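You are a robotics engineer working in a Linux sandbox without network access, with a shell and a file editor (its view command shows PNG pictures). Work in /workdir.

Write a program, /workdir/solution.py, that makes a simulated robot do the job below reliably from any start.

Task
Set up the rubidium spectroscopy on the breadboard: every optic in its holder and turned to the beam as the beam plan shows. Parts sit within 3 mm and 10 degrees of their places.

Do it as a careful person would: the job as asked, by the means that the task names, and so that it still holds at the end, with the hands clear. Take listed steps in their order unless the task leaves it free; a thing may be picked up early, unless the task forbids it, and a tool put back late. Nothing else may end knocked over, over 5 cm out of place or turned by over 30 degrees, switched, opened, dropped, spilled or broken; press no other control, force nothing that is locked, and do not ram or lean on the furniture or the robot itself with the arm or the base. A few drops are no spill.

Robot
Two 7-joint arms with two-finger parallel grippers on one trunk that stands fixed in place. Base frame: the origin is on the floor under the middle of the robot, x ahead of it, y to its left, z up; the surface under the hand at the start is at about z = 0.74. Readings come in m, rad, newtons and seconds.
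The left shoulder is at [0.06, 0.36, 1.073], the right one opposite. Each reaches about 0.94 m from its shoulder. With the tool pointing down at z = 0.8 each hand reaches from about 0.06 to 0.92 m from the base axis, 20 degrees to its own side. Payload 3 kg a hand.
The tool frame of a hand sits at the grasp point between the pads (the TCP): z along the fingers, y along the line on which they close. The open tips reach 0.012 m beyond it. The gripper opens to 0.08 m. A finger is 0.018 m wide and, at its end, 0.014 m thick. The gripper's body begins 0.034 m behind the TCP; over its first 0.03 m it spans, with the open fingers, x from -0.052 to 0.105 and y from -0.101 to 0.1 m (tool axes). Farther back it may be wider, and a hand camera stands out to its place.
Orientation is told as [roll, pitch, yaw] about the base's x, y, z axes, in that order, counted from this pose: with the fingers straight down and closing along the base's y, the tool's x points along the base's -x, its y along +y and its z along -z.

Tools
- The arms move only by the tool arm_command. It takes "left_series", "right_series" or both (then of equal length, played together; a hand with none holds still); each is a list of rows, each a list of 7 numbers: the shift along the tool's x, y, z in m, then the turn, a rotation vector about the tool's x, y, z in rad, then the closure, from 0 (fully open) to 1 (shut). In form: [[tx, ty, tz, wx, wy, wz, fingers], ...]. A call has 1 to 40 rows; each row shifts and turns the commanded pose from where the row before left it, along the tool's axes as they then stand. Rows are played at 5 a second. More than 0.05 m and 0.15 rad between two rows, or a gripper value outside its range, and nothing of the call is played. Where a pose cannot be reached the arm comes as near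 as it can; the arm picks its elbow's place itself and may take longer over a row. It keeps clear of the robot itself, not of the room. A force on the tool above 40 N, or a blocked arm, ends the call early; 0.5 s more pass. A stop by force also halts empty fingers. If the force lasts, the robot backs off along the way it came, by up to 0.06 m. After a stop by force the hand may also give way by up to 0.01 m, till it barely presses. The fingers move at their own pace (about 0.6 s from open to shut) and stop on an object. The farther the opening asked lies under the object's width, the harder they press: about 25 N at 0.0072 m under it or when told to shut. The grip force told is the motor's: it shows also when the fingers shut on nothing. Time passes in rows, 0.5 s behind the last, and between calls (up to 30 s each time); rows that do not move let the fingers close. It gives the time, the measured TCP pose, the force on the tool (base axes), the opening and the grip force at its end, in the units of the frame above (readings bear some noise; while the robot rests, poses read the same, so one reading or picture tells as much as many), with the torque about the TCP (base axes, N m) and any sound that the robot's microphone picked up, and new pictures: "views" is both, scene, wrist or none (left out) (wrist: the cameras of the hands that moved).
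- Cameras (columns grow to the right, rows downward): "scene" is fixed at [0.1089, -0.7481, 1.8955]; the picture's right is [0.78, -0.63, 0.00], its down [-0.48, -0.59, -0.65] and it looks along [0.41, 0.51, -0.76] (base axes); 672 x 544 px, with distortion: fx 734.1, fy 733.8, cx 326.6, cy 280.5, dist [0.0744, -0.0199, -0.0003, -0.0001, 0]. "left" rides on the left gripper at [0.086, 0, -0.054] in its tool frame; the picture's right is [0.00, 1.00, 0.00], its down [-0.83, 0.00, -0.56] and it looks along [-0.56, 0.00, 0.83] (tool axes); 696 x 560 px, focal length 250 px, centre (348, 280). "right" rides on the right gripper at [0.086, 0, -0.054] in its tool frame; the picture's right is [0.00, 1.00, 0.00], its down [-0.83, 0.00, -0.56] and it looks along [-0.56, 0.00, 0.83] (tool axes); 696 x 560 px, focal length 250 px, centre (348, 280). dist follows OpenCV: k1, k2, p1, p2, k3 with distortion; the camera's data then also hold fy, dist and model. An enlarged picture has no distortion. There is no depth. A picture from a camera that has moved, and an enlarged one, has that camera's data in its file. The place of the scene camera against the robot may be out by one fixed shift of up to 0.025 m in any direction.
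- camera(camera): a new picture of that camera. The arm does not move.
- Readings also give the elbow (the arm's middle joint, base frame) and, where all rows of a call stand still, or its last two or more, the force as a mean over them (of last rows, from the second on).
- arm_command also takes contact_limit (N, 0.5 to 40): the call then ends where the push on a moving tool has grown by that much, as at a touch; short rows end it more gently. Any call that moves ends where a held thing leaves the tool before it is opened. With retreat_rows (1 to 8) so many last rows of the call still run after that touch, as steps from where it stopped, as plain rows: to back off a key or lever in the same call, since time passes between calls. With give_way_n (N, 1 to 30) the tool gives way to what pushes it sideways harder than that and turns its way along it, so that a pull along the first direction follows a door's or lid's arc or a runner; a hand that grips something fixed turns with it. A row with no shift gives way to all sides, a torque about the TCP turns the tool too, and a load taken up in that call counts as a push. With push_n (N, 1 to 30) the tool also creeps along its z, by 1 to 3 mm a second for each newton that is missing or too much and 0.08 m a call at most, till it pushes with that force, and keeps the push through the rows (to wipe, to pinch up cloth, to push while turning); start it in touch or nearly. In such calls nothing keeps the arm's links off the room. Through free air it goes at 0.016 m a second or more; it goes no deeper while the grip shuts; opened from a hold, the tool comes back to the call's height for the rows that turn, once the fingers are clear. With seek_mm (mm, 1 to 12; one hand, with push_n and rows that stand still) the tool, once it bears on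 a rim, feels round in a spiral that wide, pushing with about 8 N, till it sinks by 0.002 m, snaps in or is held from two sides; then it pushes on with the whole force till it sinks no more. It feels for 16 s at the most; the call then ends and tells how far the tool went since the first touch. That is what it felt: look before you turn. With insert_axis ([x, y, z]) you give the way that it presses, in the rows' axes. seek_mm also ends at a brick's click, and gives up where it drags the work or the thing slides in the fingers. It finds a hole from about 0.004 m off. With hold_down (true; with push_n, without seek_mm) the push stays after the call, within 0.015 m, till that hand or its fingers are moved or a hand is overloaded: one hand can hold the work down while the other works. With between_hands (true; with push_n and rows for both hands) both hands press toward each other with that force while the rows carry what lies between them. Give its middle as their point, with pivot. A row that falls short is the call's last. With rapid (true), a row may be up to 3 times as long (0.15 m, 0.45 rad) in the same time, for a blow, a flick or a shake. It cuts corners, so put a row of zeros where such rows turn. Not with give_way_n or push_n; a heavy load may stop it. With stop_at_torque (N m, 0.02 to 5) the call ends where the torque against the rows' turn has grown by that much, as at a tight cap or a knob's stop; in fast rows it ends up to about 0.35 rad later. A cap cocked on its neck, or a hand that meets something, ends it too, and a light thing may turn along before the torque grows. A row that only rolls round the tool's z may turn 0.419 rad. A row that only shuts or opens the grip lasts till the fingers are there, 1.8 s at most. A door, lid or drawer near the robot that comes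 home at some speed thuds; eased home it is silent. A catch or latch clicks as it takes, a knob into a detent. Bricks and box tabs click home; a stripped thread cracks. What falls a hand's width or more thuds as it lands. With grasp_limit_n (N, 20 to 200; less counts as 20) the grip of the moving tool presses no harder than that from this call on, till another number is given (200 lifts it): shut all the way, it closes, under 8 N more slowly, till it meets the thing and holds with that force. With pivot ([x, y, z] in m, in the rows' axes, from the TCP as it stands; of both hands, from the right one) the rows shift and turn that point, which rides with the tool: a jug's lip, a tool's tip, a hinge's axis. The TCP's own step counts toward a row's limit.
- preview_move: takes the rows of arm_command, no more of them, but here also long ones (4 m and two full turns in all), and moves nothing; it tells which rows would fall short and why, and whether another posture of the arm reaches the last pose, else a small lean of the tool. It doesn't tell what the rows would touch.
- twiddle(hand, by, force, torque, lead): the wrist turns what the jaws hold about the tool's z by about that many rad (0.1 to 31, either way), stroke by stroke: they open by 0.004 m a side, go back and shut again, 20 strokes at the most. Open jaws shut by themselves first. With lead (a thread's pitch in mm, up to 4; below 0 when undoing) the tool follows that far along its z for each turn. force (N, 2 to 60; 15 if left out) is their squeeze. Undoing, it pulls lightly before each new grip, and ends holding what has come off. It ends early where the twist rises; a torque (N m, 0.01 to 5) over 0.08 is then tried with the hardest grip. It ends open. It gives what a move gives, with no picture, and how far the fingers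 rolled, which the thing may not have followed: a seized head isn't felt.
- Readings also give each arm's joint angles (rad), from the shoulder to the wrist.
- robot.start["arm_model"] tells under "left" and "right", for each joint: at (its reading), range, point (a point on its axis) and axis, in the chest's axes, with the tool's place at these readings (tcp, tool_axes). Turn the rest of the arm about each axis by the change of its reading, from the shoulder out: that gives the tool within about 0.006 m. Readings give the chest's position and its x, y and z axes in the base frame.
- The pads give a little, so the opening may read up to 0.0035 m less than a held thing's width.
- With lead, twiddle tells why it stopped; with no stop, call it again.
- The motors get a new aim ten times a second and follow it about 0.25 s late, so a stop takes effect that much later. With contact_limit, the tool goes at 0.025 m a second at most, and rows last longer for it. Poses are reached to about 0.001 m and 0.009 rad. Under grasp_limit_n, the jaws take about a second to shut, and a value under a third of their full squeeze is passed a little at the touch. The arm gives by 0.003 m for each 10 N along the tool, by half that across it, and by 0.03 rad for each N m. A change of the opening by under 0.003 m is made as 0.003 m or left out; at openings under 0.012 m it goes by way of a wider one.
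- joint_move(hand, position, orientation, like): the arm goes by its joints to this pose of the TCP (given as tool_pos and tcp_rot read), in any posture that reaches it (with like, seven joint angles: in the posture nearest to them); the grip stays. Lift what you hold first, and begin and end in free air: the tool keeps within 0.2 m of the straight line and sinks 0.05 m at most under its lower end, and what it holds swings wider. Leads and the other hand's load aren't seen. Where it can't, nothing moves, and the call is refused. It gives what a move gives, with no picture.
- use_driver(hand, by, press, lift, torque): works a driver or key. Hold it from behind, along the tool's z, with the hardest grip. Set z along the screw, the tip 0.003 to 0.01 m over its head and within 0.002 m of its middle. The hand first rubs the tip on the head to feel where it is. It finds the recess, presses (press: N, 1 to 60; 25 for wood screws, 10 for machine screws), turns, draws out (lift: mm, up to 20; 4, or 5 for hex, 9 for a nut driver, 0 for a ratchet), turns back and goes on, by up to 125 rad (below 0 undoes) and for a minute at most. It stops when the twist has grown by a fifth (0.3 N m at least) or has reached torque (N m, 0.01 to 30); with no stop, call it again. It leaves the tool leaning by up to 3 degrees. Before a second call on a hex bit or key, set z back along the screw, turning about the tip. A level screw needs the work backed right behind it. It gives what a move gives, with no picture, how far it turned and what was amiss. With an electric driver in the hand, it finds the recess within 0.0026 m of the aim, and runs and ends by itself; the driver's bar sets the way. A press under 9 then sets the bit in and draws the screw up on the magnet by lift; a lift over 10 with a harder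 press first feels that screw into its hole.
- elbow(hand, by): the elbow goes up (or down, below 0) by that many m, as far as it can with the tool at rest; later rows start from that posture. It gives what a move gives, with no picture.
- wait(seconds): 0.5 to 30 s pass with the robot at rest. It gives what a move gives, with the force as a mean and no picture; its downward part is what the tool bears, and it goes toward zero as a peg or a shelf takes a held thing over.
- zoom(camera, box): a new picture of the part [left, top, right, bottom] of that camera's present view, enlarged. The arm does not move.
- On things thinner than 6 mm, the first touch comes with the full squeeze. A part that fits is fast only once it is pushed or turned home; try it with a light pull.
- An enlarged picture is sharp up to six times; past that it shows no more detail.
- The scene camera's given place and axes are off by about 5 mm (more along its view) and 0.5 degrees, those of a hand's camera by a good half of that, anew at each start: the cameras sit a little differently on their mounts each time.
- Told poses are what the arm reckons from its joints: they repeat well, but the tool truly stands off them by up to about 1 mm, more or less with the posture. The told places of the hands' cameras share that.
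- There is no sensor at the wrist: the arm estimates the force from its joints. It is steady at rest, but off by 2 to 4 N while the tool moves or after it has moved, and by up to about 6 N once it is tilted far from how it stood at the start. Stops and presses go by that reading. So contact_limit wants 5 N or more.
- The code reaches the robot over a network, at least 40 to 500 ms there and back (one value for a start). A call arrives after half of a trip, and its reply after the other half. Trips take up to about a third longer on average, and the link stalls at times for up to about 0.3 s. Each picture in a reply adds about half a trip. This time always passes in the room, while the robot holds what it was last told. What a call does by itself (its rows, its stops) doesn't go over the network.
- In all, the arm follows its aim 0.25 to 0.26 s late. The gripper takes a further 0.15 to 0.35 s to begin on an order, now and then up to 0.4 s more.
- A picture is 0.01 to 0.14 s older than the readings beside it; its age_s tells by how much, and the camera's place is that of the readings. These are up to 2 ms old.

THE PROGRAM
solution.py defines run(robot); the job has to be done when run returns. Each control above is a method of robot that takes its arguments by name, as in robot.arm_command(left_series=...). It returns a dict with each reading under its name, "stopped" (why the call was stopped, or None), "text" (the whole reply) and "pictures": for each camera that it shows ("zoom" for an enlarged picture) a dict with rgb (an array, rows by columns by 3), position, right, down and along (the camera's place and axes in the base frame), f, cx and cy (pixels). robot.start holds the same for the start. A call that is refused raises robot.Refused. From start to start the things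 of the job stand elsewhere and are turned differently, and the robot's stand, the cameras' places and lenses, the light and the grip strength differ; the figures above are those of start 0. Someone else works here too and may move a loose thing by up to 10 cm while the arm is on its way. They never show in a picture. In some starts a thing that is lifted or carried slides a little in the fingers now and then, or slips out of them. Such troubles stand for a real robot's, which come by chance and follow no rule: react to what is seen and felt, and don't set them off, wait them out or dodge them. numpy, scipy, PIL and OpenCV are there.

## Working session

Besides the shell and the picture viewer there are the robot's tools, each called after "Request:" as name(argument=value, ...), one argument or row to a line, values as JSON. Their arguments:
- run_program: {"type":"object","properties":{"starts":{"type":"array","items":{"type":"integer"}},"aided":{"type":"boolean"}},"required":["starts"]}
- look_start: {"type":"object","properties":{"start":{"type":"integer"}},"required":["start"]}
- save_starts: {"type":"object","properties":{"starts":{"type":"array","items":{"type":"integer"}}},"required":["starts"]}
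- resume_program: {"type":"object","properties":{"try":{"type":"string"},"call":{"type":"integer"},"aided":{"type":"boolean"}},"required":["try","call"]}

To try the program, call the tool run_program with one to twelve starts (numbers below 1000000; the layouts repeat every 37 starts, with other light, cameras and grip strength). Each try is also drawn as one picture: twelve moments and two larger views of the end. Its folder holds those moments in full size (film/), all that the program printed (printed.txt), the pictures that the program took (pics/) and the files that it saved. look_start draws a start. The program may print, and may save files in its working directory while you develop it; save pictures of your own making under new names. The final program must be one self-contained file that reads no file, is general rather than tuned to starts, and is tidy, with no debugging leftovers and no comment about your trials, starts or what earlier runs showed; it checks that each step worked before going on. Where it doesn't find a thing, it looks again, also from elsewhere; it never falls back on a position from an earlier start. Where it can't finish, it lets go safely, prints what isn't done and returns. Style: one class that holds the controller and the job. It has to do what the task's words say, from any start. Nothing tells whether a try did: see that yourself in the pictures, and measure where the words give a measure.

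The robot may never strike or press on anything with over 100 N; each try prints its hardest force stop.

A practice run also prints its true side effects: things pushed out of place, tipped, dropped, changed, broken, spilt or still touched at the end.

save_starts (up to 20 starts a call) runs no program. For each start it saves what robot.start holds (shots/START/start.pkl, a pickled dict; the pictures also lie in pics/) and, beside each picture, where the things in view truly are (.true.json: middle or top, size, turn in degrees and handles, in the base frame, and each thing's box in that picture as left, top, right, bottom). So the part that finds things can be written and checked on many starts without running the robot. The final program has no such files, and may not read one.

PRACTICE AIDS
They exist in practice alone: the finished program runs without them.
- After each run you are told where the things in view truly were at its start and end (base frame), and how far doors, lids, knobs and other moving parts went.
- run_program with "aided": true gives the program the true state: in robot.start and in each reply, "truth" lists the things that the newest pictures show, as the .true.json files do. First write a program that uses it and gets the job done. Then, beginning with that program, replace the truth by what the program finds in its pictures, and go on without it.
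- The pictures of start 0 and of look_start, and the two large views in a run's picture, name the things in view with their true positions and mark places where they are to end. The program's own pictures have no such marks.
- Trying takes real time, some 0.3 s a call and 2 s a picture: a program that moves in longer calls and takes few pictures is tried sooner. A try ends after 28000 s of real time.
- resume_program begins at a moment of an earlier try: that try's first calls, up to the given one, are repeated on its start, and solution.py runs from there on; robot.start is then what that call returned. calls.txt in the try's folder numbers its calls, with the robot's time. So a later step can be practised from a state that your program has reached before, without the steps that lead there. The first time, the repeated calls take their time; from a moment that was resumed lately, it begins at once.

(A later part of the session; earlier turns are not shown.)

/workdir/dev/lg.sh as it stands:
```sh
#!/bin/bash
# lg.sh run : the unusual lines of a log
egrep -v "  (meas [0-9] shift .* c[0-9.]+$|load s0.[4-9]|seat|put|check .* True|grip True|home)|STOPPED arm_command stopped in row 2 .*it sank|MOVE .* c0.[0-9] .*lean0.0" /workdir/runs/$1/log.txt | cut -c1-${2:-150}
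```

Request:
run_program(
  starts=[0,3,7,8],
  aided=true,
)

```text
start 0: the program ran to its end; ended at 998 s after 514 calls; force stops 0; side effects: none; picture: runs/014_start0/film.png
truly, at the start (base frame, m): rubidium vapour cell middle [0.618, -0.202, 0.765], turned -168.0 degrees; blue waveplate middle [0.727, 0.22, 0.789], turned -108.0 degrees; mirror mount middle [0.592, -0.071, 0.791], turned 155.0 degrees; orange photodiode middle [0.577, 0.192, 0.785], turned 51.0 degrees; white iris middle [0.653, 0.404, 0.778], turned -11.0 degrees; mirror mount middle [0.546, 0.39, 0.778], turned 7.0 degrees; purple filter holder middle [0.576, 0.063, 0.79], turned -21.0 degrees; splitter cube middle [0.517, 0.195, 0.773], turned 30.0 degrees; green lens holder middle [0.646, -0.292, 0.778], turned -101.0 degrees; mirror mount middle [0.498, -0.033, 0.778], turned 33.0 degrees; red beam collimator middle [0.696, -0.479, 0.776], turned 78.0 degrees; yellow waveplate middle [0.701, -0.132, 0.791], turned -111.0 degrees; mirror mount middle [0.82, -0.348, 0.757], turned -2.0 degrees; beam dump middle [0.503, -0.174, 0.774], turned 97.0 degrees; post stand middle [0.599, 0.276, 0.755], turned -95.0 degrees; post stand middle [0.628, -0.372, 0.755], turned -92.0 degrees
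truly, at the end (base frame, m): rubidium vapour cell middle [0.635, -0.047, 0.816], turned -90.0 degrees; blue waveplate middle [0.635, 0.085, 0.797], turned -1.0 degrees; mirror mount middle [0.736, 0.151, 0.797], turned -44.0 degrees; orange photodiode middle [0.557, -0.144, 0.804], turned -180.0 degrees; white iris middle [0.73, 0.075, 0.797], turned -180.0 degrees; mirror mount middle [0.629, 0.151, 0.797], turned 46.0 degrees; purple filter holder middle [0.635, -0.17, 0.796], turned -3.0 degrees; splitter cube middle [0.635, 0.025, 0.792], turned 90.0 degrees; green lens holder middle [0.557, -0.06, 0.797], turned 180.0 degrees; mirror mount middle [0.551, 0.031, 0.797], turned 45.0 degrees; red beam collimator middle [0.73, -0.034, 0.795], turned -180.0 degrees; yellow waveplate middle [0.635, -0.12, 0.797], turned 0.0 degrees; mirror mount middle [0.635, -0.233, 0.797], turned -180.0 degrees; beam dump middle [0.692, 0.026, 0.793], turned -90.0 degrees
All optics are in place.
calls 514 pics 153 clock 997.7 real 1355 MB 396

start 3: the program ran to its end; ended at 1005 s after 563 calls; force stops 0; side effects: none; picture: runs/014_start3/film.png
truly, at the start (base frame, m): rubidium vapour cell middle [0.653, -0.298, 0.765], turned 100.0 degrees; blue waveplate middle [0.575, 0.321, 0.778], turned -5.0 degrees; mirror mount middle [0.707, -0.025, 0.791], turned 88.0 degrees; orange photodiode middle [0.725, 0.2, 0.767], turned -17.0 degrees; white iris middle [0.777, 0.144, 0.778], turned -69.0 degrees; mirror mount middle [0.787, 0.202, 0.789], turned -22.0 degrees; purple filter holder middle [0.759, 0.034, 0.79], turned 148.0 degrees; splitter cube middle [0.846, 0.058, 0.773], turned -152.0 degrees; green lens holder middle [0.675,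 -0.096, 0.791], turned -68.0 degrees; mirror mount middle [0.704, -0.162, 0.791], turned 66.0 degrees; red beam collimator middle [0.603, -0.168, 0.789], turned 60.0 degrees; yellow waveplate middle [0.577, -0.529, 0.789], turned -109.0 degrees; mirror mount middle [0.834, -0.203, 0.778], turned 23.0 degrees; beam dump middle [0.759, -0.165, 0.787], turned 7.0 degrees; post stand middle [0.645, 0.225, 0.755], turned -91.0 degrees; post stand middle [0.692, -0.454, 0.755], turned -74.0 degrees
truly, at the end (base frame, m): rubidium vapour cell middle [0.684, -0.098, 0.816], turned 90.0 degrees; blue waveplate middle [0.685, 0.035, 0.797], turned 0.0 degrees; mirror mount middle [0.679, 0.101, 0.797], turned 44.0 degrees; orange photodiode middle [0.607, -0.194, 0.804], turned -179.0 degrees; white iris middle [0.78, 0.025, 0.797], turned 180.0 degrees; mirror mount middle [0.786, 0.101, 0.797], turned -46.0 degrees; purple filter holder middle [0.685, -0.22, 0.796], turned 0.0 degrees; splitter cube middle [0.685, -0.025, 0.792], turned 90.0 degrees; green lens holder middle [0.607, -0.11, 0.797], turned 180.0 degrees; mirror mount middle [0.685, -0.283, 0.797], turned 179.0 degrees; red beam collimator middle [0.78, -0.085, 0.795], turned -179.0 degrees; yellow waveplate middle [0.685, -0.17, 0.797], turned -180.0 degrees; mirror mount middle [0.601, -0.019, 0.797], turned 46.0 degrees; beam dump middle [0.742, -0.025, 0.793], turned -90.0 degrees
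All optics are in place.
calls 563 pics 161 clock 1004.7 real 1404 MB 395

start 7: the program ran to its end; ended at 839 s after 463 calls; force stops 0; side effects: none; picture: runs/014_start7/film.png
truly, at the start (base frame, m): rubidium vapour cell middle [0.681, -0.102, 0.765], turned 176.0 degrees; blue waveplate middle [0.726, 0.471, 0.778], turned 48.0 degrees; mirror mount middle [0.707, 0.165, 0.791], turned 6.0 degrees; orange photodiode middle [0.505, 0.258, 0.785], turned -7.0 degrees; white iris middle [0.603, 0.187, 0.791], turned 137.0 degrees; mirror mount middle [0.772, 0.386, 0.778], turned 8.0 degrees; purple filter holder middle [0.626, 0.578, 0.746], turned 38.0 degrees; splitter cube middle [0.604, 0.352, 0.784], turned 13.0 degrees; green lens holder middle [0.6, -0.129, 0.791], turned -86.0 degrees; mirror mount middle [0.587, 0.078, 0.791], turned 157.0 degrees; red beam collimator middle [0.766, -0.305, 0.787], turned -94.0 degrees; yellow waveplate middle [0.449, -0.191, 0.778], turned -80.0 degrees; mirror mount middle [0.53, -0.055, 0.791], turned -129.0 degrees; beam dump middle [0.657, -0.055, 0.787], turned 114.0 degrees; post stand middle [0.606, 0.367, 0.755], turned -92.0 degrees; post stand middle [0.655, -0.305, 0.755], turned -98.0 degrees
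truly, at the end (base frame, m): rubidium vapour cell middle [0.635, 0.052, 0.816], turned 90.0 degrees; blue waveplate middle [0.635, 0.185, 0.797], turned 0.0 degrees; orange photodiode middle [0.557, -0.045, 0.804], turned 180.0 degrees; white iris middle [0.73, 0.175, 0.797], turned 0.0 degrees; purple filter holder middle [0.635, -0.07, 0.796], turned 0.0 degrees; splitter cube middle [0.635, 0.125, 0.792], turned -90.0 degrees; green lens holder middle [0.557, 0.04, 0.797], turned 179.0 degrees; mirror mount middle [0.635, -0.133, 0.797], turned 179.0 degrees; red beam collimator middle [0.73, 0.065, 0.795], turned 180.0 degrees; yellow waveplate middle [0.635, -0.02, 0.797], turned 0.0 degrees; mirror mount middle [0.552, 0.131, 0.797], turned 45.0 degrees; beam dump middle [0.692, 0.125, 0.793], turned -90.0 degrees
All optics are in place.
calls 463 pics 135 clock 838.5 real 1138 MB 395

start 8: the program ran to its end; ended at 1092 s after 475 calls; force stops 0; side effects: none; picture: runs/014_start8/film.png
truly, at the start (base frame, m): rubidium vapour cell middle [0.838, -0.075, 0.76], turned 12.0 degrees; blue waveplate middle [0.641, 0.439, 0.746], turned 153.0 degrees; mirror mount middle [0.601, 0.063, 0.791], turned 94.0 degrees; orange photodiode middle [0.642, 0.2, 0.785], turned -72.0 degrees; white iris middle [0.592, 0.274, 0.789], turned -22.0 degrees; mirror mount middle [0.831, 0.12, 0.778], turned -153.0 degrees; purple filter holder middle [0.83, -0.019, 0.777], turned 109.0 degrees; splitter cube middle [0.71, 0.092, 0.786], turned -24.0 degrees; green lens holder middle [0.841, -0.261, 0.778], turned -55.0 degrees; mirror mount middle [0.526, -0.205, 0.778], turned -106.0 degrees; red beam collimator middle [0.63, -0.137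, 0.789], turned -96.0 degrees; yellow waveplate middle [0.745, -0.148, 0.791], turned 116.0 degrees; mirror mount middle [0.511, -0.058, 0.778], turned -26.0 degrees; beam dump middle [0.634, -0.03, 0.787], turned -142.0 degrees; post stand middle [0.684, 0.314, 0.755], turned -95.0 degrees
truly, at the end (base frame, m): rubidium vapour cell middle [0.903, -0.131, 0.753], turned 117.0 degrees; blue waveplate middle [0.685, 0.085, 0.797], turned 180.0 degrees; mirror mount middle [0.68, 0.151, 0.797], turned 44.0 degrees; orange photodiode middle [0.607, -0.144, 0.804], turned 180.0 degrees; white iris middle [0.78, 0.075, 0.797], turned 0.0 degrees; mirror mount middle [0.786, 0.151, 0.797], turned -45.0 degrees; purple filter holder middle [0.685, -0.17, 0.796], turned -179.0 degrees; splitter cube middle [0.685, 0.025, 0.792], turned 90.0 degrees; green lens holder middle [0.607, -0.06, 0.797], turned 0.0 degrees; mirror mount middle [0.685, -0.233, 0.797], turned 180.0 degrees; red beam collimator middle [0.78, -0.035, 0.795], turned -180.0 degrees; yellow waveplate middle [0.685, -0.12, 0.797], turned 180.0 degrees; mirror mount middle [0.601, 0.031, 0.797], turned 45.0 degrees; beam dump middle [0.632, -0.035, 0.764], turned -173.0 degrees
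Not in place: dump, cell
calls 475 pics 148 clock 1091.8 real 1409 MB 420
```

```bash
cd /workdir && cp solution.py out/v014.py; for s in 8 0 3 7; do echo == $s; dev/lg.sh 014_start$s 140; done
```

```text
== 8
[30 56s 146r] STOCK board (685.3 -38.8 753.0) missing [] ['coll50', 'phot47', 'yell53', 'lens42', 'cube41', 'filt44', 'blue40', 'cell35', 'm
[30 56s 153r] MOVE cube>socket left c1.9 w34 g49 lean0/0 from(710.7 93.0 753.5) t7
[53 134s 224r] MOVE blue waveplate>socket left c2.0 w38 g52 lean32/64 from(624.4 405.7 747.3) t3
[77 188s 289r] MOVE filter>socket right c0.8 w36 g51 lean30/30 from(830.4 -17.3 740.5) t3
[100 245s 370r] MOVE collimator>HOME right c0.5 w30 g45 lean15/15 from(635.4 -136.6 753.4) t2
[122 295s 431r] MOVE iris>HOME left c0.1 w38 g52 lean15/15 from(592.2 274.5 751.5) t0
[133 322s 456r] STOPPED arm_command stopped in row 9 (left hand): the held thing left the tool; the commanded pose is now the measured one
[133 322s 456r]   NO ROOM left (-189.0 198.4 -12.7) [-0.738, 0.234, 0.848, 2.426, -0.34, 0.326, -1.546]
[133 322s 456r]   LET GO iris gap0.0 (590.5 274.0 912.1)
[134 324s 457r]   LOOK AGAIN ['(590.5 274.0 753.0)'] False
[142 334s 471r]   DOUBT cell 3 -0.28 ERR(-64.6 58.0 6.9) y75 t14/113
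[172 393s 547r] STOCK board (685.3 -38.8 753.0) missing [] ['coll50', 'phot47', 'yell53', 'lens42', 'cube41', 'filt44', 'blue40', 'mirr57', 
[172 393s 547r]    now iris (602.8 269.5 751.5) up1.00 s0.41 new ERR(-0.2 1.3 0.5) y-1 t0/0
[172 393s 547r]    now cell (902.6 -129.5 752.7) up1.00 s0.41 new ERR(-0.4 1.5 -0.3) y0 t1/113
[172 393s 557r] MOVE iris>HOME left c0.1 w38 g52 lean15/15 from(602.8 269.5 751.5) t10
[190 454s 616r]   SEEK (-0.7 -0.2 -22.3) : it sank and bears again, or is held from
[196 463s 628r] MOVE mirror>HOME left c0.7 w38 g53 lean30/30 from(827.4 128.1 740.4) t0
[228 526s 699r] STOPPED arm_command stopped in row 8 (left hand): the held thing left the tool; the commanded pose is now the measured one
[228 526s 699r]   NO ROOM left (-104.9 -50.5 -35.4) [0.318, 0.654, 0.325, 1.639, -0.26, 0.885, -0.171]
[228 526s 699r]   LET GO dump gap0.0 (630.7 -24.3 889.9)
[229 528s 699r]   LOOK AGAIN ['(630.7 -24.3 753.0)'] False
[238 545s 722r]    now dump (627.8 -0.9 758.8) up0.23 s0.43 new ERR(-0.5 0.6 0.4) y-0 t77/78
[306 716s 951r] MOVE yellow waveplate>HOME right c0.0 w38 g52 lean1/0 from(745.4 -146.6 753.5) t0
[396 900s 1181r] MOVE lens>HOME right c0.2 w38 g52 lean15/15 from(841.6 -259.6 740.5) t0
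[398 910s 1188r]   UNTANGLE right (792.0 -220.8 902.0)
[401 917s 1194r]   GONE lens 1 sc0.00 sup0.00 ERR(0.4 1.3 0.4) y2 t0/0
[401 917s 1194r]   LOOK AGAIN ['(841.3 -259.7 790.0)'] False
[409 933s 1210r]   meas 1 shift (-0.0 0.2 -0.1) ERR(0.3 1.4 0.3) y1 t0/0 NONE
[409 933s 1211r] MOVE lens>HOME right c0.2 w38 g52 lean15/15 from(841.5 -259.4 740.4) t1
[473 1057s 1357r]   check dump (-112.3 -26.8 -0.6) y-82.5 False ERR(-0.0 1.0 0.1) y1 t77/78
[473 1057s 1357r]   check cell (218.0 -82.2 -63.4) y26.8 False ERR(0.3 2.0 -0.4) y-0 t0/113
== 0
[30 43s 135r] STOCK board (634.6 -39.1 753.0) missing [] ['coll48', 'phot43', 'yell56', 'lens42', 'cube34', 'filt44', 'blue42', 'cell50', 'm
[30 43s 152r] MOVE cell>floor right c0.7 w25 g40 lean15/15 from(617.8 -200.9 765.6) t16
[46 104s 202r]   touch (0.9 -0.8 4.9) F [1.3, 1.4, 1.0] stopped in row 4 (right hand): the force
[50 110s 230r] MOVE mirror>floor right c3.1 w38 g53 lean15/15 from(822.4 -310.1 747.0) t22
[69 171s 288r] MOVE mirror>socket right c1.1 w38 g53 lean30/60 from(514.8 -531.1 749.9) t1
[144 303s 473r] MOVE mirror>HOME left c1.1 w38 g53 lean0/0 from(594.7 -62.8 753.0) t0
[188 380s 567r] MOVE cube>HOME left c1.7 w34 g42 lean0/0 from(517.3 195.8 740.8) t0
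[210 414s 608r] MOVE cell>HOME right c0.2 w25 g40 lean15/15 from(804.8 -569.0 752.4) t0
[279 542s 766r]   SEEK (0.2 -3.9 -24.0) : it sank and bears again, or is held from
[341 642s 890r] STOPPED arm_command stopped in row 5 (right hand): the held thing left the tool; the commanded pose is now the measured one
[341 642s 890r] TEXT heard: thud
[341 642s 890r]   NO ROOM right (-53.1 -75.8 0.0) [-0.841, 0.25, 0.948, 2.292, -0.312, 0.728, -0.785]
[341 642s 890r]   LET GO mirror gap0.0 (581.6 -304.2 925.1)
[342 643s 890r]   LOOK AGAIN ['(581.6 -304.2 753.0)'] False
[350 653s 905r]    now mirror (605.8 -341.6 753.6) up-0.03 s0.38 new ERR(3.7 1.4 -13.5) y6 t92/120
[373 718s 1021r] MOVE mirror>floor right c1.5 w38 g53 lean2/0 from(605.8 -341.6 753.6) t27
[387 768s 1069r]   load s0.34 d (-0.6 -0.0 -0.2) (0.1 -0.5 -0.5) gap37.8 ERR(-3.9 1.4 -14.3) y0 t90/119
[388 775s 1080r]   touch (-0.4 0.9 2.7) F [-0.2, -1.2, 1.4] stopped in row 4 (right hand): the force
[392 780s 1085r]   DOUBT mirror 1 0.22 ERR(-14.4 0.4 -0.6) y-1 t92/90
[392 780s 1085r]   GONE mirror 1 sc0.19 sup0.37 ERR(-14.2 -1.0 -0.0) y0 t90/90
[392 780s 1085r]   LOOK AGAIN ['(791.8 -569.0 751.2)'] False
[400 791s 1103r]   DOUBT mirror 4 0.17 ERR(-12.9 0.4 -1.1) y-1 t89/90
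[400 791s 1103r]   GONE mirror 4 sc0.14 sup0.29 ERR(-14.2 -1.0 -0.0) y0 t90/90
[400 791s 1105r]    now mirror (856.4 -568.1 747.9) up0.02 s0.59 new ERR(-0.4 0.4 -1.3) y-1 t89/90
[400 791s 1105r] MOVE mirror>HOME right c1.1 w38 g53 lean29/60 from(856.4 -568.1 747.9) t0
== 3
[30 41s 134r] STOCK board (684.3 -90.2 753.0) missing [] ['coll55', 'phot54', 'yell50', 'lens37', 'cube39', 'filt41', 'blue47', 'cell51', 'm
[53 110s 215r] MOVE iris>HOME left c1.0 w38 g52 lean15/15 from(776.2 144.1 740.3) t2
[75 146s 268r] MOVE cell>floor right c0.3 w25 g40 lean1/0 from(652.5 -298.8 765.8) t5
[89 180s 305r]   touch (0.7 0.3 1.5) F [0.2, 0.6, -0.5] stopped in row 4 (right hand): the force
[139 269s 437r] MOVE lens>socket right c1.3 w12 g27 lean0/0 from(673.9 -96.6 753.1) t4
[184 353s 550r] MOVE photodiode>socket left c1.3 w32 g47 lean30/60 from(711.7 157.1 767.1) t6
[208 400s 612r] MOVE cube>socket left c4.9 w20 g35 lean30/30 from(845.6 58.0 740.3) t3
[226 434s 654r]   load s0.39 d (0.3 0.1 -2.1) (-0.1 12.1 0.1) gap19.4 ERR(-3.1 0.1 2.0) y-0 t12/2
[231 457s 688r]   SEEK (1.9 -2.3 -19.0) 
[233 459s 693r]   load s0.31 d (-0.1 -0.0 -0.1) (-0.0 0.3 0.1) gap19.4 ERR(0.9 -0.3 -1.5) y0 t0/2
[237 464s 700r] MOVE collimator>HOME right c0.2 w30 g45 lean15/15 from(598.3 -166.3 753.1) t2
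[260 503s 752r] MOVE mirror>HOME left c0.2 w38 g53 lean15/15 from(605.9 188.3 751.0) t1
[283 544s 804r] MOVE dump>HOME right c0.1 w23 g38 lean15/15 from(758.9 -167.3 752.9) t1
[284 549s 807r]   UNTANGLE left (329.4 581.3 1095.5)
[308 590s 861r] MOVE cube>HOME left c1.9 w20 g35 lean0/0 from(758.5 259.1 751.0) t1
[326 629s 911r]   SEEK (-0.4 0.3 -22.5) : it sank and bears again, or is held from
[379 711s 1018r]   SEEK (-0.5 0.0 -22.2) : it sank and bears again, or is held from
[474 860s 1218r] MOVE mirror>HOME right c0.7 w38 g53 lean15/15 from(837.0 -210.8 739.8) t0
[518 930s 1310r] MOVE photodiode>HOME left c0.2 w32 g47 lean15/15 from(682.5 259.7 751.0) t0
[536 966s 1357r]   SEEK (-1.0 0.7 -21.6) : it sank and bears again, or is held from
== 7
[30 44s 128r] STOCK board (635.2 59.9 753.0) missing [] ['coll38', 'phot44', 'lens52', 'cube51', 'filt43', 'blue49', 'cell45', 'mirr52', 'mi
[53 113s 210r] MOVE filter>socket left c2.0 w36 g51 lean31/60 from(603.5 607.8 746.9) t2
[77 156s 274r] MOVE mirror>socket right c1.0 w38 g53 lean15/15 from(590.9 85.7 752.9) t3
[79 166s 280r]   UNTANGLE right (575.3 167.2 899.9)
[125 248s 396r]   UNTANGLE right (326.4 -577.7 1100.7)
[193 366s 546r] MOVE cube>HOME left c1.7 w34 g42 lean0/0 from(604.1 352.0 751.4) t1
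[215 405s 594r] MOVE cell>HOME right c0.0 w25 g40 lean1/0 from(681.2 -102.1 765.3) t0
[436 798s 1080r]   SEEK (0.0 -0.1 -22.2) : it sank and bears again, or is held from
```

```bash
cd /workdir && ls && wc -l src/* && cat src/a_geometry.py src/b_models.py
```

```text
__pycache__
dev
out
pics
runs
shots
solution.py
src
start0
  165 src/a_geometry.py
   79 src/b_models.py
  493 src/c_vision.py
  231 src/d_grasp.py
  371 src/e_job.py
  170 src/f_steps.py
  277 src/g_steps.py
 1786 total
"""Sets up the rubidium spectroscopy on the breadboard.

The hand cameras find the board, the stands, the cards and the fourteen optics by matching solid models to the
pictures. Each optic is then measured from close by, taken with a grasp that clears its neighbours, measured again in
the fingers, lowered into its holder and checked. Lengths are in metres unless a table says millimetres.
"""
from functools import lru_cache
from itertools import product
from types import SimpleNamespace as Record

import cv2
import numpy as np
from scipy.ndimage import maximum_filter
from scipy.optimize import least_squares, linear_sum_assignment
from scipy.spatial import ConvexHull
from scipy.spatial.transform import Rotation

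MM = 0.001
X, Y, Z = np.eye(3)


# ---------------------------------------------------------------- poses and solids

def length(vectors):
    return np.linalg.norm(vectors, axis=-1)


def unit(vectors):
    return vectors / np.maximum(length(vectors), 1e-12)[..., None]


def turn(vectors):
    """Rotation matrices from rotation vectors."""
    vectors = np.asarray(vectors, float)
    return Rotation.from_rotvec(vectors.reshape(-1, 3)).as_matrix().reshape(*vectors.shape, 3)


def turn_of(matrices):
    return Rotation.from_matrix(matrices.reshape(-1, 3, 3)).as_rotvec().reshape(matrices.shape[:-1])


def about(axis, degrees):
    return turn(np.radians(degrees)[..., None] * axis)


def swing(start, end):
    """The least rotation that takes one direction to another."""
    axis = np.cross(start, end)
    if length(axis) < 1e-6:
        axis = np.cross(start, [0.36, 0.48, 0.8])
    return turn(unit(axis) * np.arctan2(length(np.cross(start, end)), start @ end))


def frame(position=(0, 0, 0), axes=np.eye(3)):
    position = np.asarray(position, float)
    pose = np.zeros(np.broadcast_shapes(position.shape[:-1], axes.shape[:-2]) + (4, 4))
    pose[..., :3, :3], pose[..., :3, 3], pose[..., 3, 3] = axes, position, 1
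    return pose


def place(pose):
    return pose[..., :3, 3]


def axes_of(pose):
    return pose[..., :3, :3]


def inverse(pose):
    back = np.swapaxes(axes_of(pose), -1, -2)
    return frame(-(back @ place(pose)[..., None])[..., 0], back)


def carry(pose, points):
    """Points moved by a pose, or by each of several poses."""
    shift = place(pose) if pose.ndim == 2 or np.ndim(points) == 1 else place(pose)[..., None, :]
    return points @ np.swapaxes(axes_of(pose), -1, -2) + shift


def nudged(pose, change, pivot):
    """A pose shifted by change[:3] and turned by change[3:] about a pivot."""
    return frame(pivot + change[..., :3], turn(change[..., 3:])) @ frame(-pivot) @ pose


def evenly(weights, count):
    """Indices spread over a list in proportion to its weights."""
    total = np.cumsum(weights + 1e-15)
    return np.searchsorted(total, (np.arange(count) + 0.5) / count * total[-1])


def solid(corners, tone):
    """A convex solid, from its corners in millimetres, with samples of its edges and of its skin."""
    hull = ConvexHull(np.asarray(corners, float) * MM)
    corners, normals = hull.points, hull.equations[:, :3]
    edges = []
    for face, triangle in enumerate(hull.simplices):
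        for side, other in enumerate(hull.neighbors[face]):
            if other > face and normals[face] @ normals[other] < 0.9999:
                a, b = corners[np.delete(triangle, side)]
                count = int(np.clip(np.ceil(length(b - a) / 0.003), 1, 40))
                rest = [*unit(b - a), *normals[face], *normals[other], length(b - a) / count]
                edges += [[*(a + (b - a) * (step + 0.5) / count), *rest] for step in range(count)]
    triangles = corners[hull.simplices]
    count = int(np.clip(hull.area / 0.003 ** 2, 12, 1000))
    faces = evenly(length(np.cross(triangles[:, 1] - triangles[:, 0], triangles[:, 2] - triangles[:, 0])), count)
    blend = np.random.default_rng(0).dirichlet(np.ones(3), count)
    skin = np.c_[np.einsum('ni,nij->nj', blend, triangles[faces]), normals[faces], np.full(count, hull.area / count)]
    planes = hull.equations[np.unique(hull.equations.round(5) + 0.0, axis=0, return_index=True)[1]]
    return Record(corners=corners, planes=planes, edges=np.array(edges), skin=skin, volume=hull.volume, tone=tone)


def box(centre, size, tone, chamfer=0.0):
    signs = np.array(list(product((-1, 1), repeat=3)))
    halves = np.array(size) / 2 - chamfer * (1 - np.eye(3)[:3 if chamfer else 1])
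    return solid(np.concatenate([signs * half for half in halves]) + centre, tone)


def rod(centre, axis, diameter, span, tone, sides=24):
    angles = (np.arange(sides) + 0.5) * 2 * np.pi / sides
    rim = (np.outer(np.cos(angles), np.roll(axis, 1)) + np.outer(np.sin(angles), np.roll(axis, 2))) * diameter / 2
    return solid(np.concatenate([rim + axis * span / 2, rim - axis * span / 2]) + centre, tone)


def shape(*solids):
    """Several solids as one rigid body; centre is that of its mass, head that of its first solid."""
    most = max(len(s.planes) for s in solids)
    corners = np.concatenate([s.corners for s in solids])
    centre = np.average([s.corners.mean(0) for s in solids], 0, [s.volume for s in solids])
    return Record(solids=solids, corners=corners, centre=centre, head=solids[0].corners.mean(0),
                  radius=length(corners - centre).max(),
                  planes=np.array([np.resize(s.planes, (most, 4)) for s in solids]),
                  tones=np.array([s.tone for s in solids]),
                  edges=np.concatenate([s.edges for s in solids]),
                  edge_owner=np.concatenate([np.full(len(s.edges), k) for k, s in enumerate(solids)]),
                  skin=np.concatenate([s.skin for s in solids]),
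                  skin_owner=np.concatenate([np.full(len(s.skin), k) for k, s in enumerate(solids)]))


def hidden(body, points, owners, eye):
    """Which points of a body are hidden from the eye by its other solids."""
    start = body.planes[..., :3] @ points.T + body.planes[..., 3:]
    end = (body.planes[..., :3] @ eye + body.planes[..., 3])[..., None]
    with np.errstate(divide='ignore', invalid='ignore'):
        at = start / (start - end)
    enter = np.where(start > 0, np.where(end > 0, 1, at), 0).max(1)
    leave = np.where((start <= 0) & (end > 0), at, 1).min(1)
    blocked = (leave - enter > 2e-3) & (body.tones != 'glass')[:, None]
    blocked[owners, np.arange(len(points))] = False
    return blocked.any(0)


def outline(body, eye, most=300):
    """The visible edges of a body: points, the directions across them, and which of them are silhouettes."""
    edges = body.edges
    ray = eye - edges[:, :3]
    first, second = (ray * edges[:, 6:9]).sum(1) > 0, (ray * edges[:, 9:12]).sum(1) > 0
    rim = first != second
    crease = first & second & ((edges[:, 6:9] * edges[:, 9:12]).sum(1) < 0.8)
    keep = np.flatnonzero(rim | crease)
    if len(keep) > 1:
        keep = keep[np.unique(evenly(edges[keep, 12] * length(np.cross(edges[keep, 3:6], unit(ray[keep]))), most))]
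    keep = keep[~hidden(body, edges[keep, :3], body.edge_owner[keep], eye)]
    across = unit(np.cross(edges[keep, 3:6], ray[keep]))
    across *= np.sign((across * (edges[keep, 6:9] + edges[keep, 9:12])).sum(1))[:, None]
    return edges[keep, :3], across, rim[keep]


# ---------------------------------------------------------------- the things on the bench (millimetres)

POST = rod((0, 0, 19), Z, 12.6, 38, 'steel')


def ring(tone, diameter, *more):
    return shape(rod((0, 0, 57), Y, diameter, 12, tone, 32), rod((0, 0, 57), Y, 24, 12.6, 'steel'), POST, *more)


def cradle(x, y, axis_height, floor):
    """The two forks and end stops that carry the cell."""
    solids = []
    for side in (-1, 1):
        for shift, size, top in (((0, 27), (34, 8), -12.5), ((-15, 27), (4, 8), -0.5), ((15, 27), (4, 8), -0.5),
                                 ((0, 37.5), (16, 3), -6.5)):
            height = axis_height + top - floor
            solids.append(box((x + shift[0], y + side * shift[1], floor + height / 2), (*size, height), 'silver'))
    return solids


# An optic's frame: origin under its post, z up, its front towards -y. The cell lies along x.
SHAPES = {
    'collimator': shape(box((0, 0, 55), (30, 14, 34), 'red', 1.8), rod((0, -17.4, 57), Y, 16, 20.8, 'brass'),
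                        rod((0, 12.4, 57), Y, 7.5, 10.8, 'steel', 8), POST),
    'iris': ring('silver', 38, rod((0, 0, 57), Y, 9, 13, 'black', 12), rod((0, 0, 80), Z, 3.5, 8, 'steel', 8)),
    'mirror': shape(box((0, 3.9, 57), (38, 10, 38), 'black', 1.8), box((0, -5.7, 57), (36, 6.6, 36), 'black', 1.3),
                    rod((0, -9.4, 57), Y, 29, 1, 'steel'),
                    *[rod((-s, 20.4, 57 + s), Y, 12.5, 7.4, 'steel', 10) for s in (-12, 12)],
                    *[rod((-s, 13, 57 + s), Y, 5, 8, 'brass', 8) for s in (-12, 12)], POST),
    'dump': shape(rod((0, 4, 57.3), Y, 22, 24, 'grey'), rod((0, -10, 57.3), Y, 21.6, 3.6, 'steel'),
                  *[rod((0, y, 57.3), Y, 27, 2, 'grey') for y in (1, 6, 11)],
                  box((0, 0, 43), (12, 12, 10), 'grey'), POST),
    'blue waveplate': ring('blue', 37.4),
    'yellow waveplate': ring('yellow', 37.4),
    'lens': ring('green', 37.6),
    'cube': shape(box((0, 0, 42), (34, 34, 8), 'teal', 1.8), box((0, 0, 56.3), (20, 20, 20.6), 'glass'),
                  solid([[s + t, s - t, z] for s in (-9.6, 9.6) for t in (-1, 1) for z in (66.2, 66.8)], 'black'),
                  POST),
    'cell': shape(*[rod((x, 0, 0), X, 25, 14.4, 'copper') for x in (-27.2, 27.2)],
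                  rod((0, 0, 0), X, 24.6, 40, 'glass')),
    'filter': shape(box((0, 0, 56), (36, 10, 36), 'purple', 1.8), box((0, 0, 56), (24, 10.6, 24), 'black'), POST),
    'photodiode': shape(box((0, 4, 58.3), (32, 24, 40.6), 'orange', 2.8), rod((0, -12.2, 57), Y, 22, 8.6, 'steel'),
                        rod((0, 6, 84), Z, 9.4, 11, 'steel', 12), POST),
}
ROUND_HEADS = ('iris', 'blue waveplate', 'yellow waveplate', 'lens', 'dump')
TWO_WAYS = ('iris', 'blue waveplate', 'yellow waveplate', 'lens', 'cube', 'cell', 'filter')

# The beam plan in the leaflet's order: optic, place on the board (x away from the robot, y left), turn in degrees.
PLAN = (('collimator', 95, 0, 180), ('iris', 95, 115, 0), ('mirror', 95, 185, -45), ('dump', 55, 65, -90),
        ('mirror', 0, 185, 45), ('blue waveplate', 0, 125, 0), ('cube', 0, 65, 90), ('cell', 0, -8, 90),
        ('yellow waveplate', 0, -80, 0), ('filter', 0, -130, 0), ('mirror', 0, -185, 180),
        ('mirror', -78, 65, 45), ('lens', -78, -20, 0), ('photodiode', -78, -105, 180))
BEAM_LINES = (((95, 0), (95, 185)), ((95, 185), (0, 185)), ((0, 185), (0, -185)),
              ((55, 65), (-78, 65)), ((-78, 65), (-78, -105)))
HOLES = np.array([[(i - 4.5) * 25, (j - 8.5) * 25, 0] for i in range(10) for j in range(18)
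                  if not (i in (0, 9) and j in (0, 17))]) * MM

TABLE_TOP, BOARD_TOP = 0.740, 0.753
TABLE = shape(box((145, 0, -23), (700, 1220, 20), 'table'))
BOARD = shape(box((0, 0, -6.5), (260, 450, 13), 'board'), *cradle(0, -8, 63, 0),
              *[rod((x, y, z / 2), Z, diameter, z, 'black', 16) for kind, x, y, _ in PLAN if kind != 'cell'
                for diameter, z in ((25, 30), (31, 5))])
SOCKETS = {1: [*product((-114, -38, 38), (-36, 36)), (114, 36)], -1: [*product((-114, -38, 38), (-36, 36))]}
STANDS = {side: shape(box((0, 0, 5.5), (290, 132, 11), 'white'), *(cradle(110, 0, 31, 11) if side < 0 else ()),
                      *[rod((x, y, 21), Z, 22, 20, 'silver', 16) for x, y in SOCKETS[side]]) for side in SOCKETS}
SEATS = {'holder': shape(rod((0, 0, 9), Z, 25, 30, 'black'), rod((0, 0, -3.5), Z, 31, 5, 'black')),
         'socket': shape(rod((0, 0, 10), Z, 22, 20, 'silver')),
         'cradle': shape(*[solid(one.corners[:, [1, 0, 2]] / MM, one.tone) for one in cradle(0, 0, 0, -63)])}
CARD = shape(solid([(x, y, z) for x, z in ((0, 0), (140, 265), (188, 0)) for y in (-210, 210)], 'white'))

# Colours against the board's grey: log brightness, log red over green, log blue over green.
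TONES = {'red': (-0.8, 0.87, 0.0), 'orange': (-0.6, 0.53, -0.55), 'copper': (-0.5, 0.38, -0.3),
         'brass': (-0.6, 0.18, -0.45), 'yellow': (-0.4, 0.14, -0.9), 'green': (-0.7, -0.64, -0.4),
         'teal': (-0.3, -0.62, 0.05), 'blue': (-0.5, -0.38, 0.66), 'purple': (-0.6, 0.34, 0.66),
         'black': (-1.35, -0.02, 0.08), 'grey': (-0.7, -0.02, 0.06), 'steel': (-0.7, -0.05, 0.12),
         'silver': (0.0, -0.03, 0.06), 'table': (-0.03, -0.21, 0.19), 'board': (0.1, 0.0, 0.0),
         'white': (0.35, -0.01, -0.02)}
```

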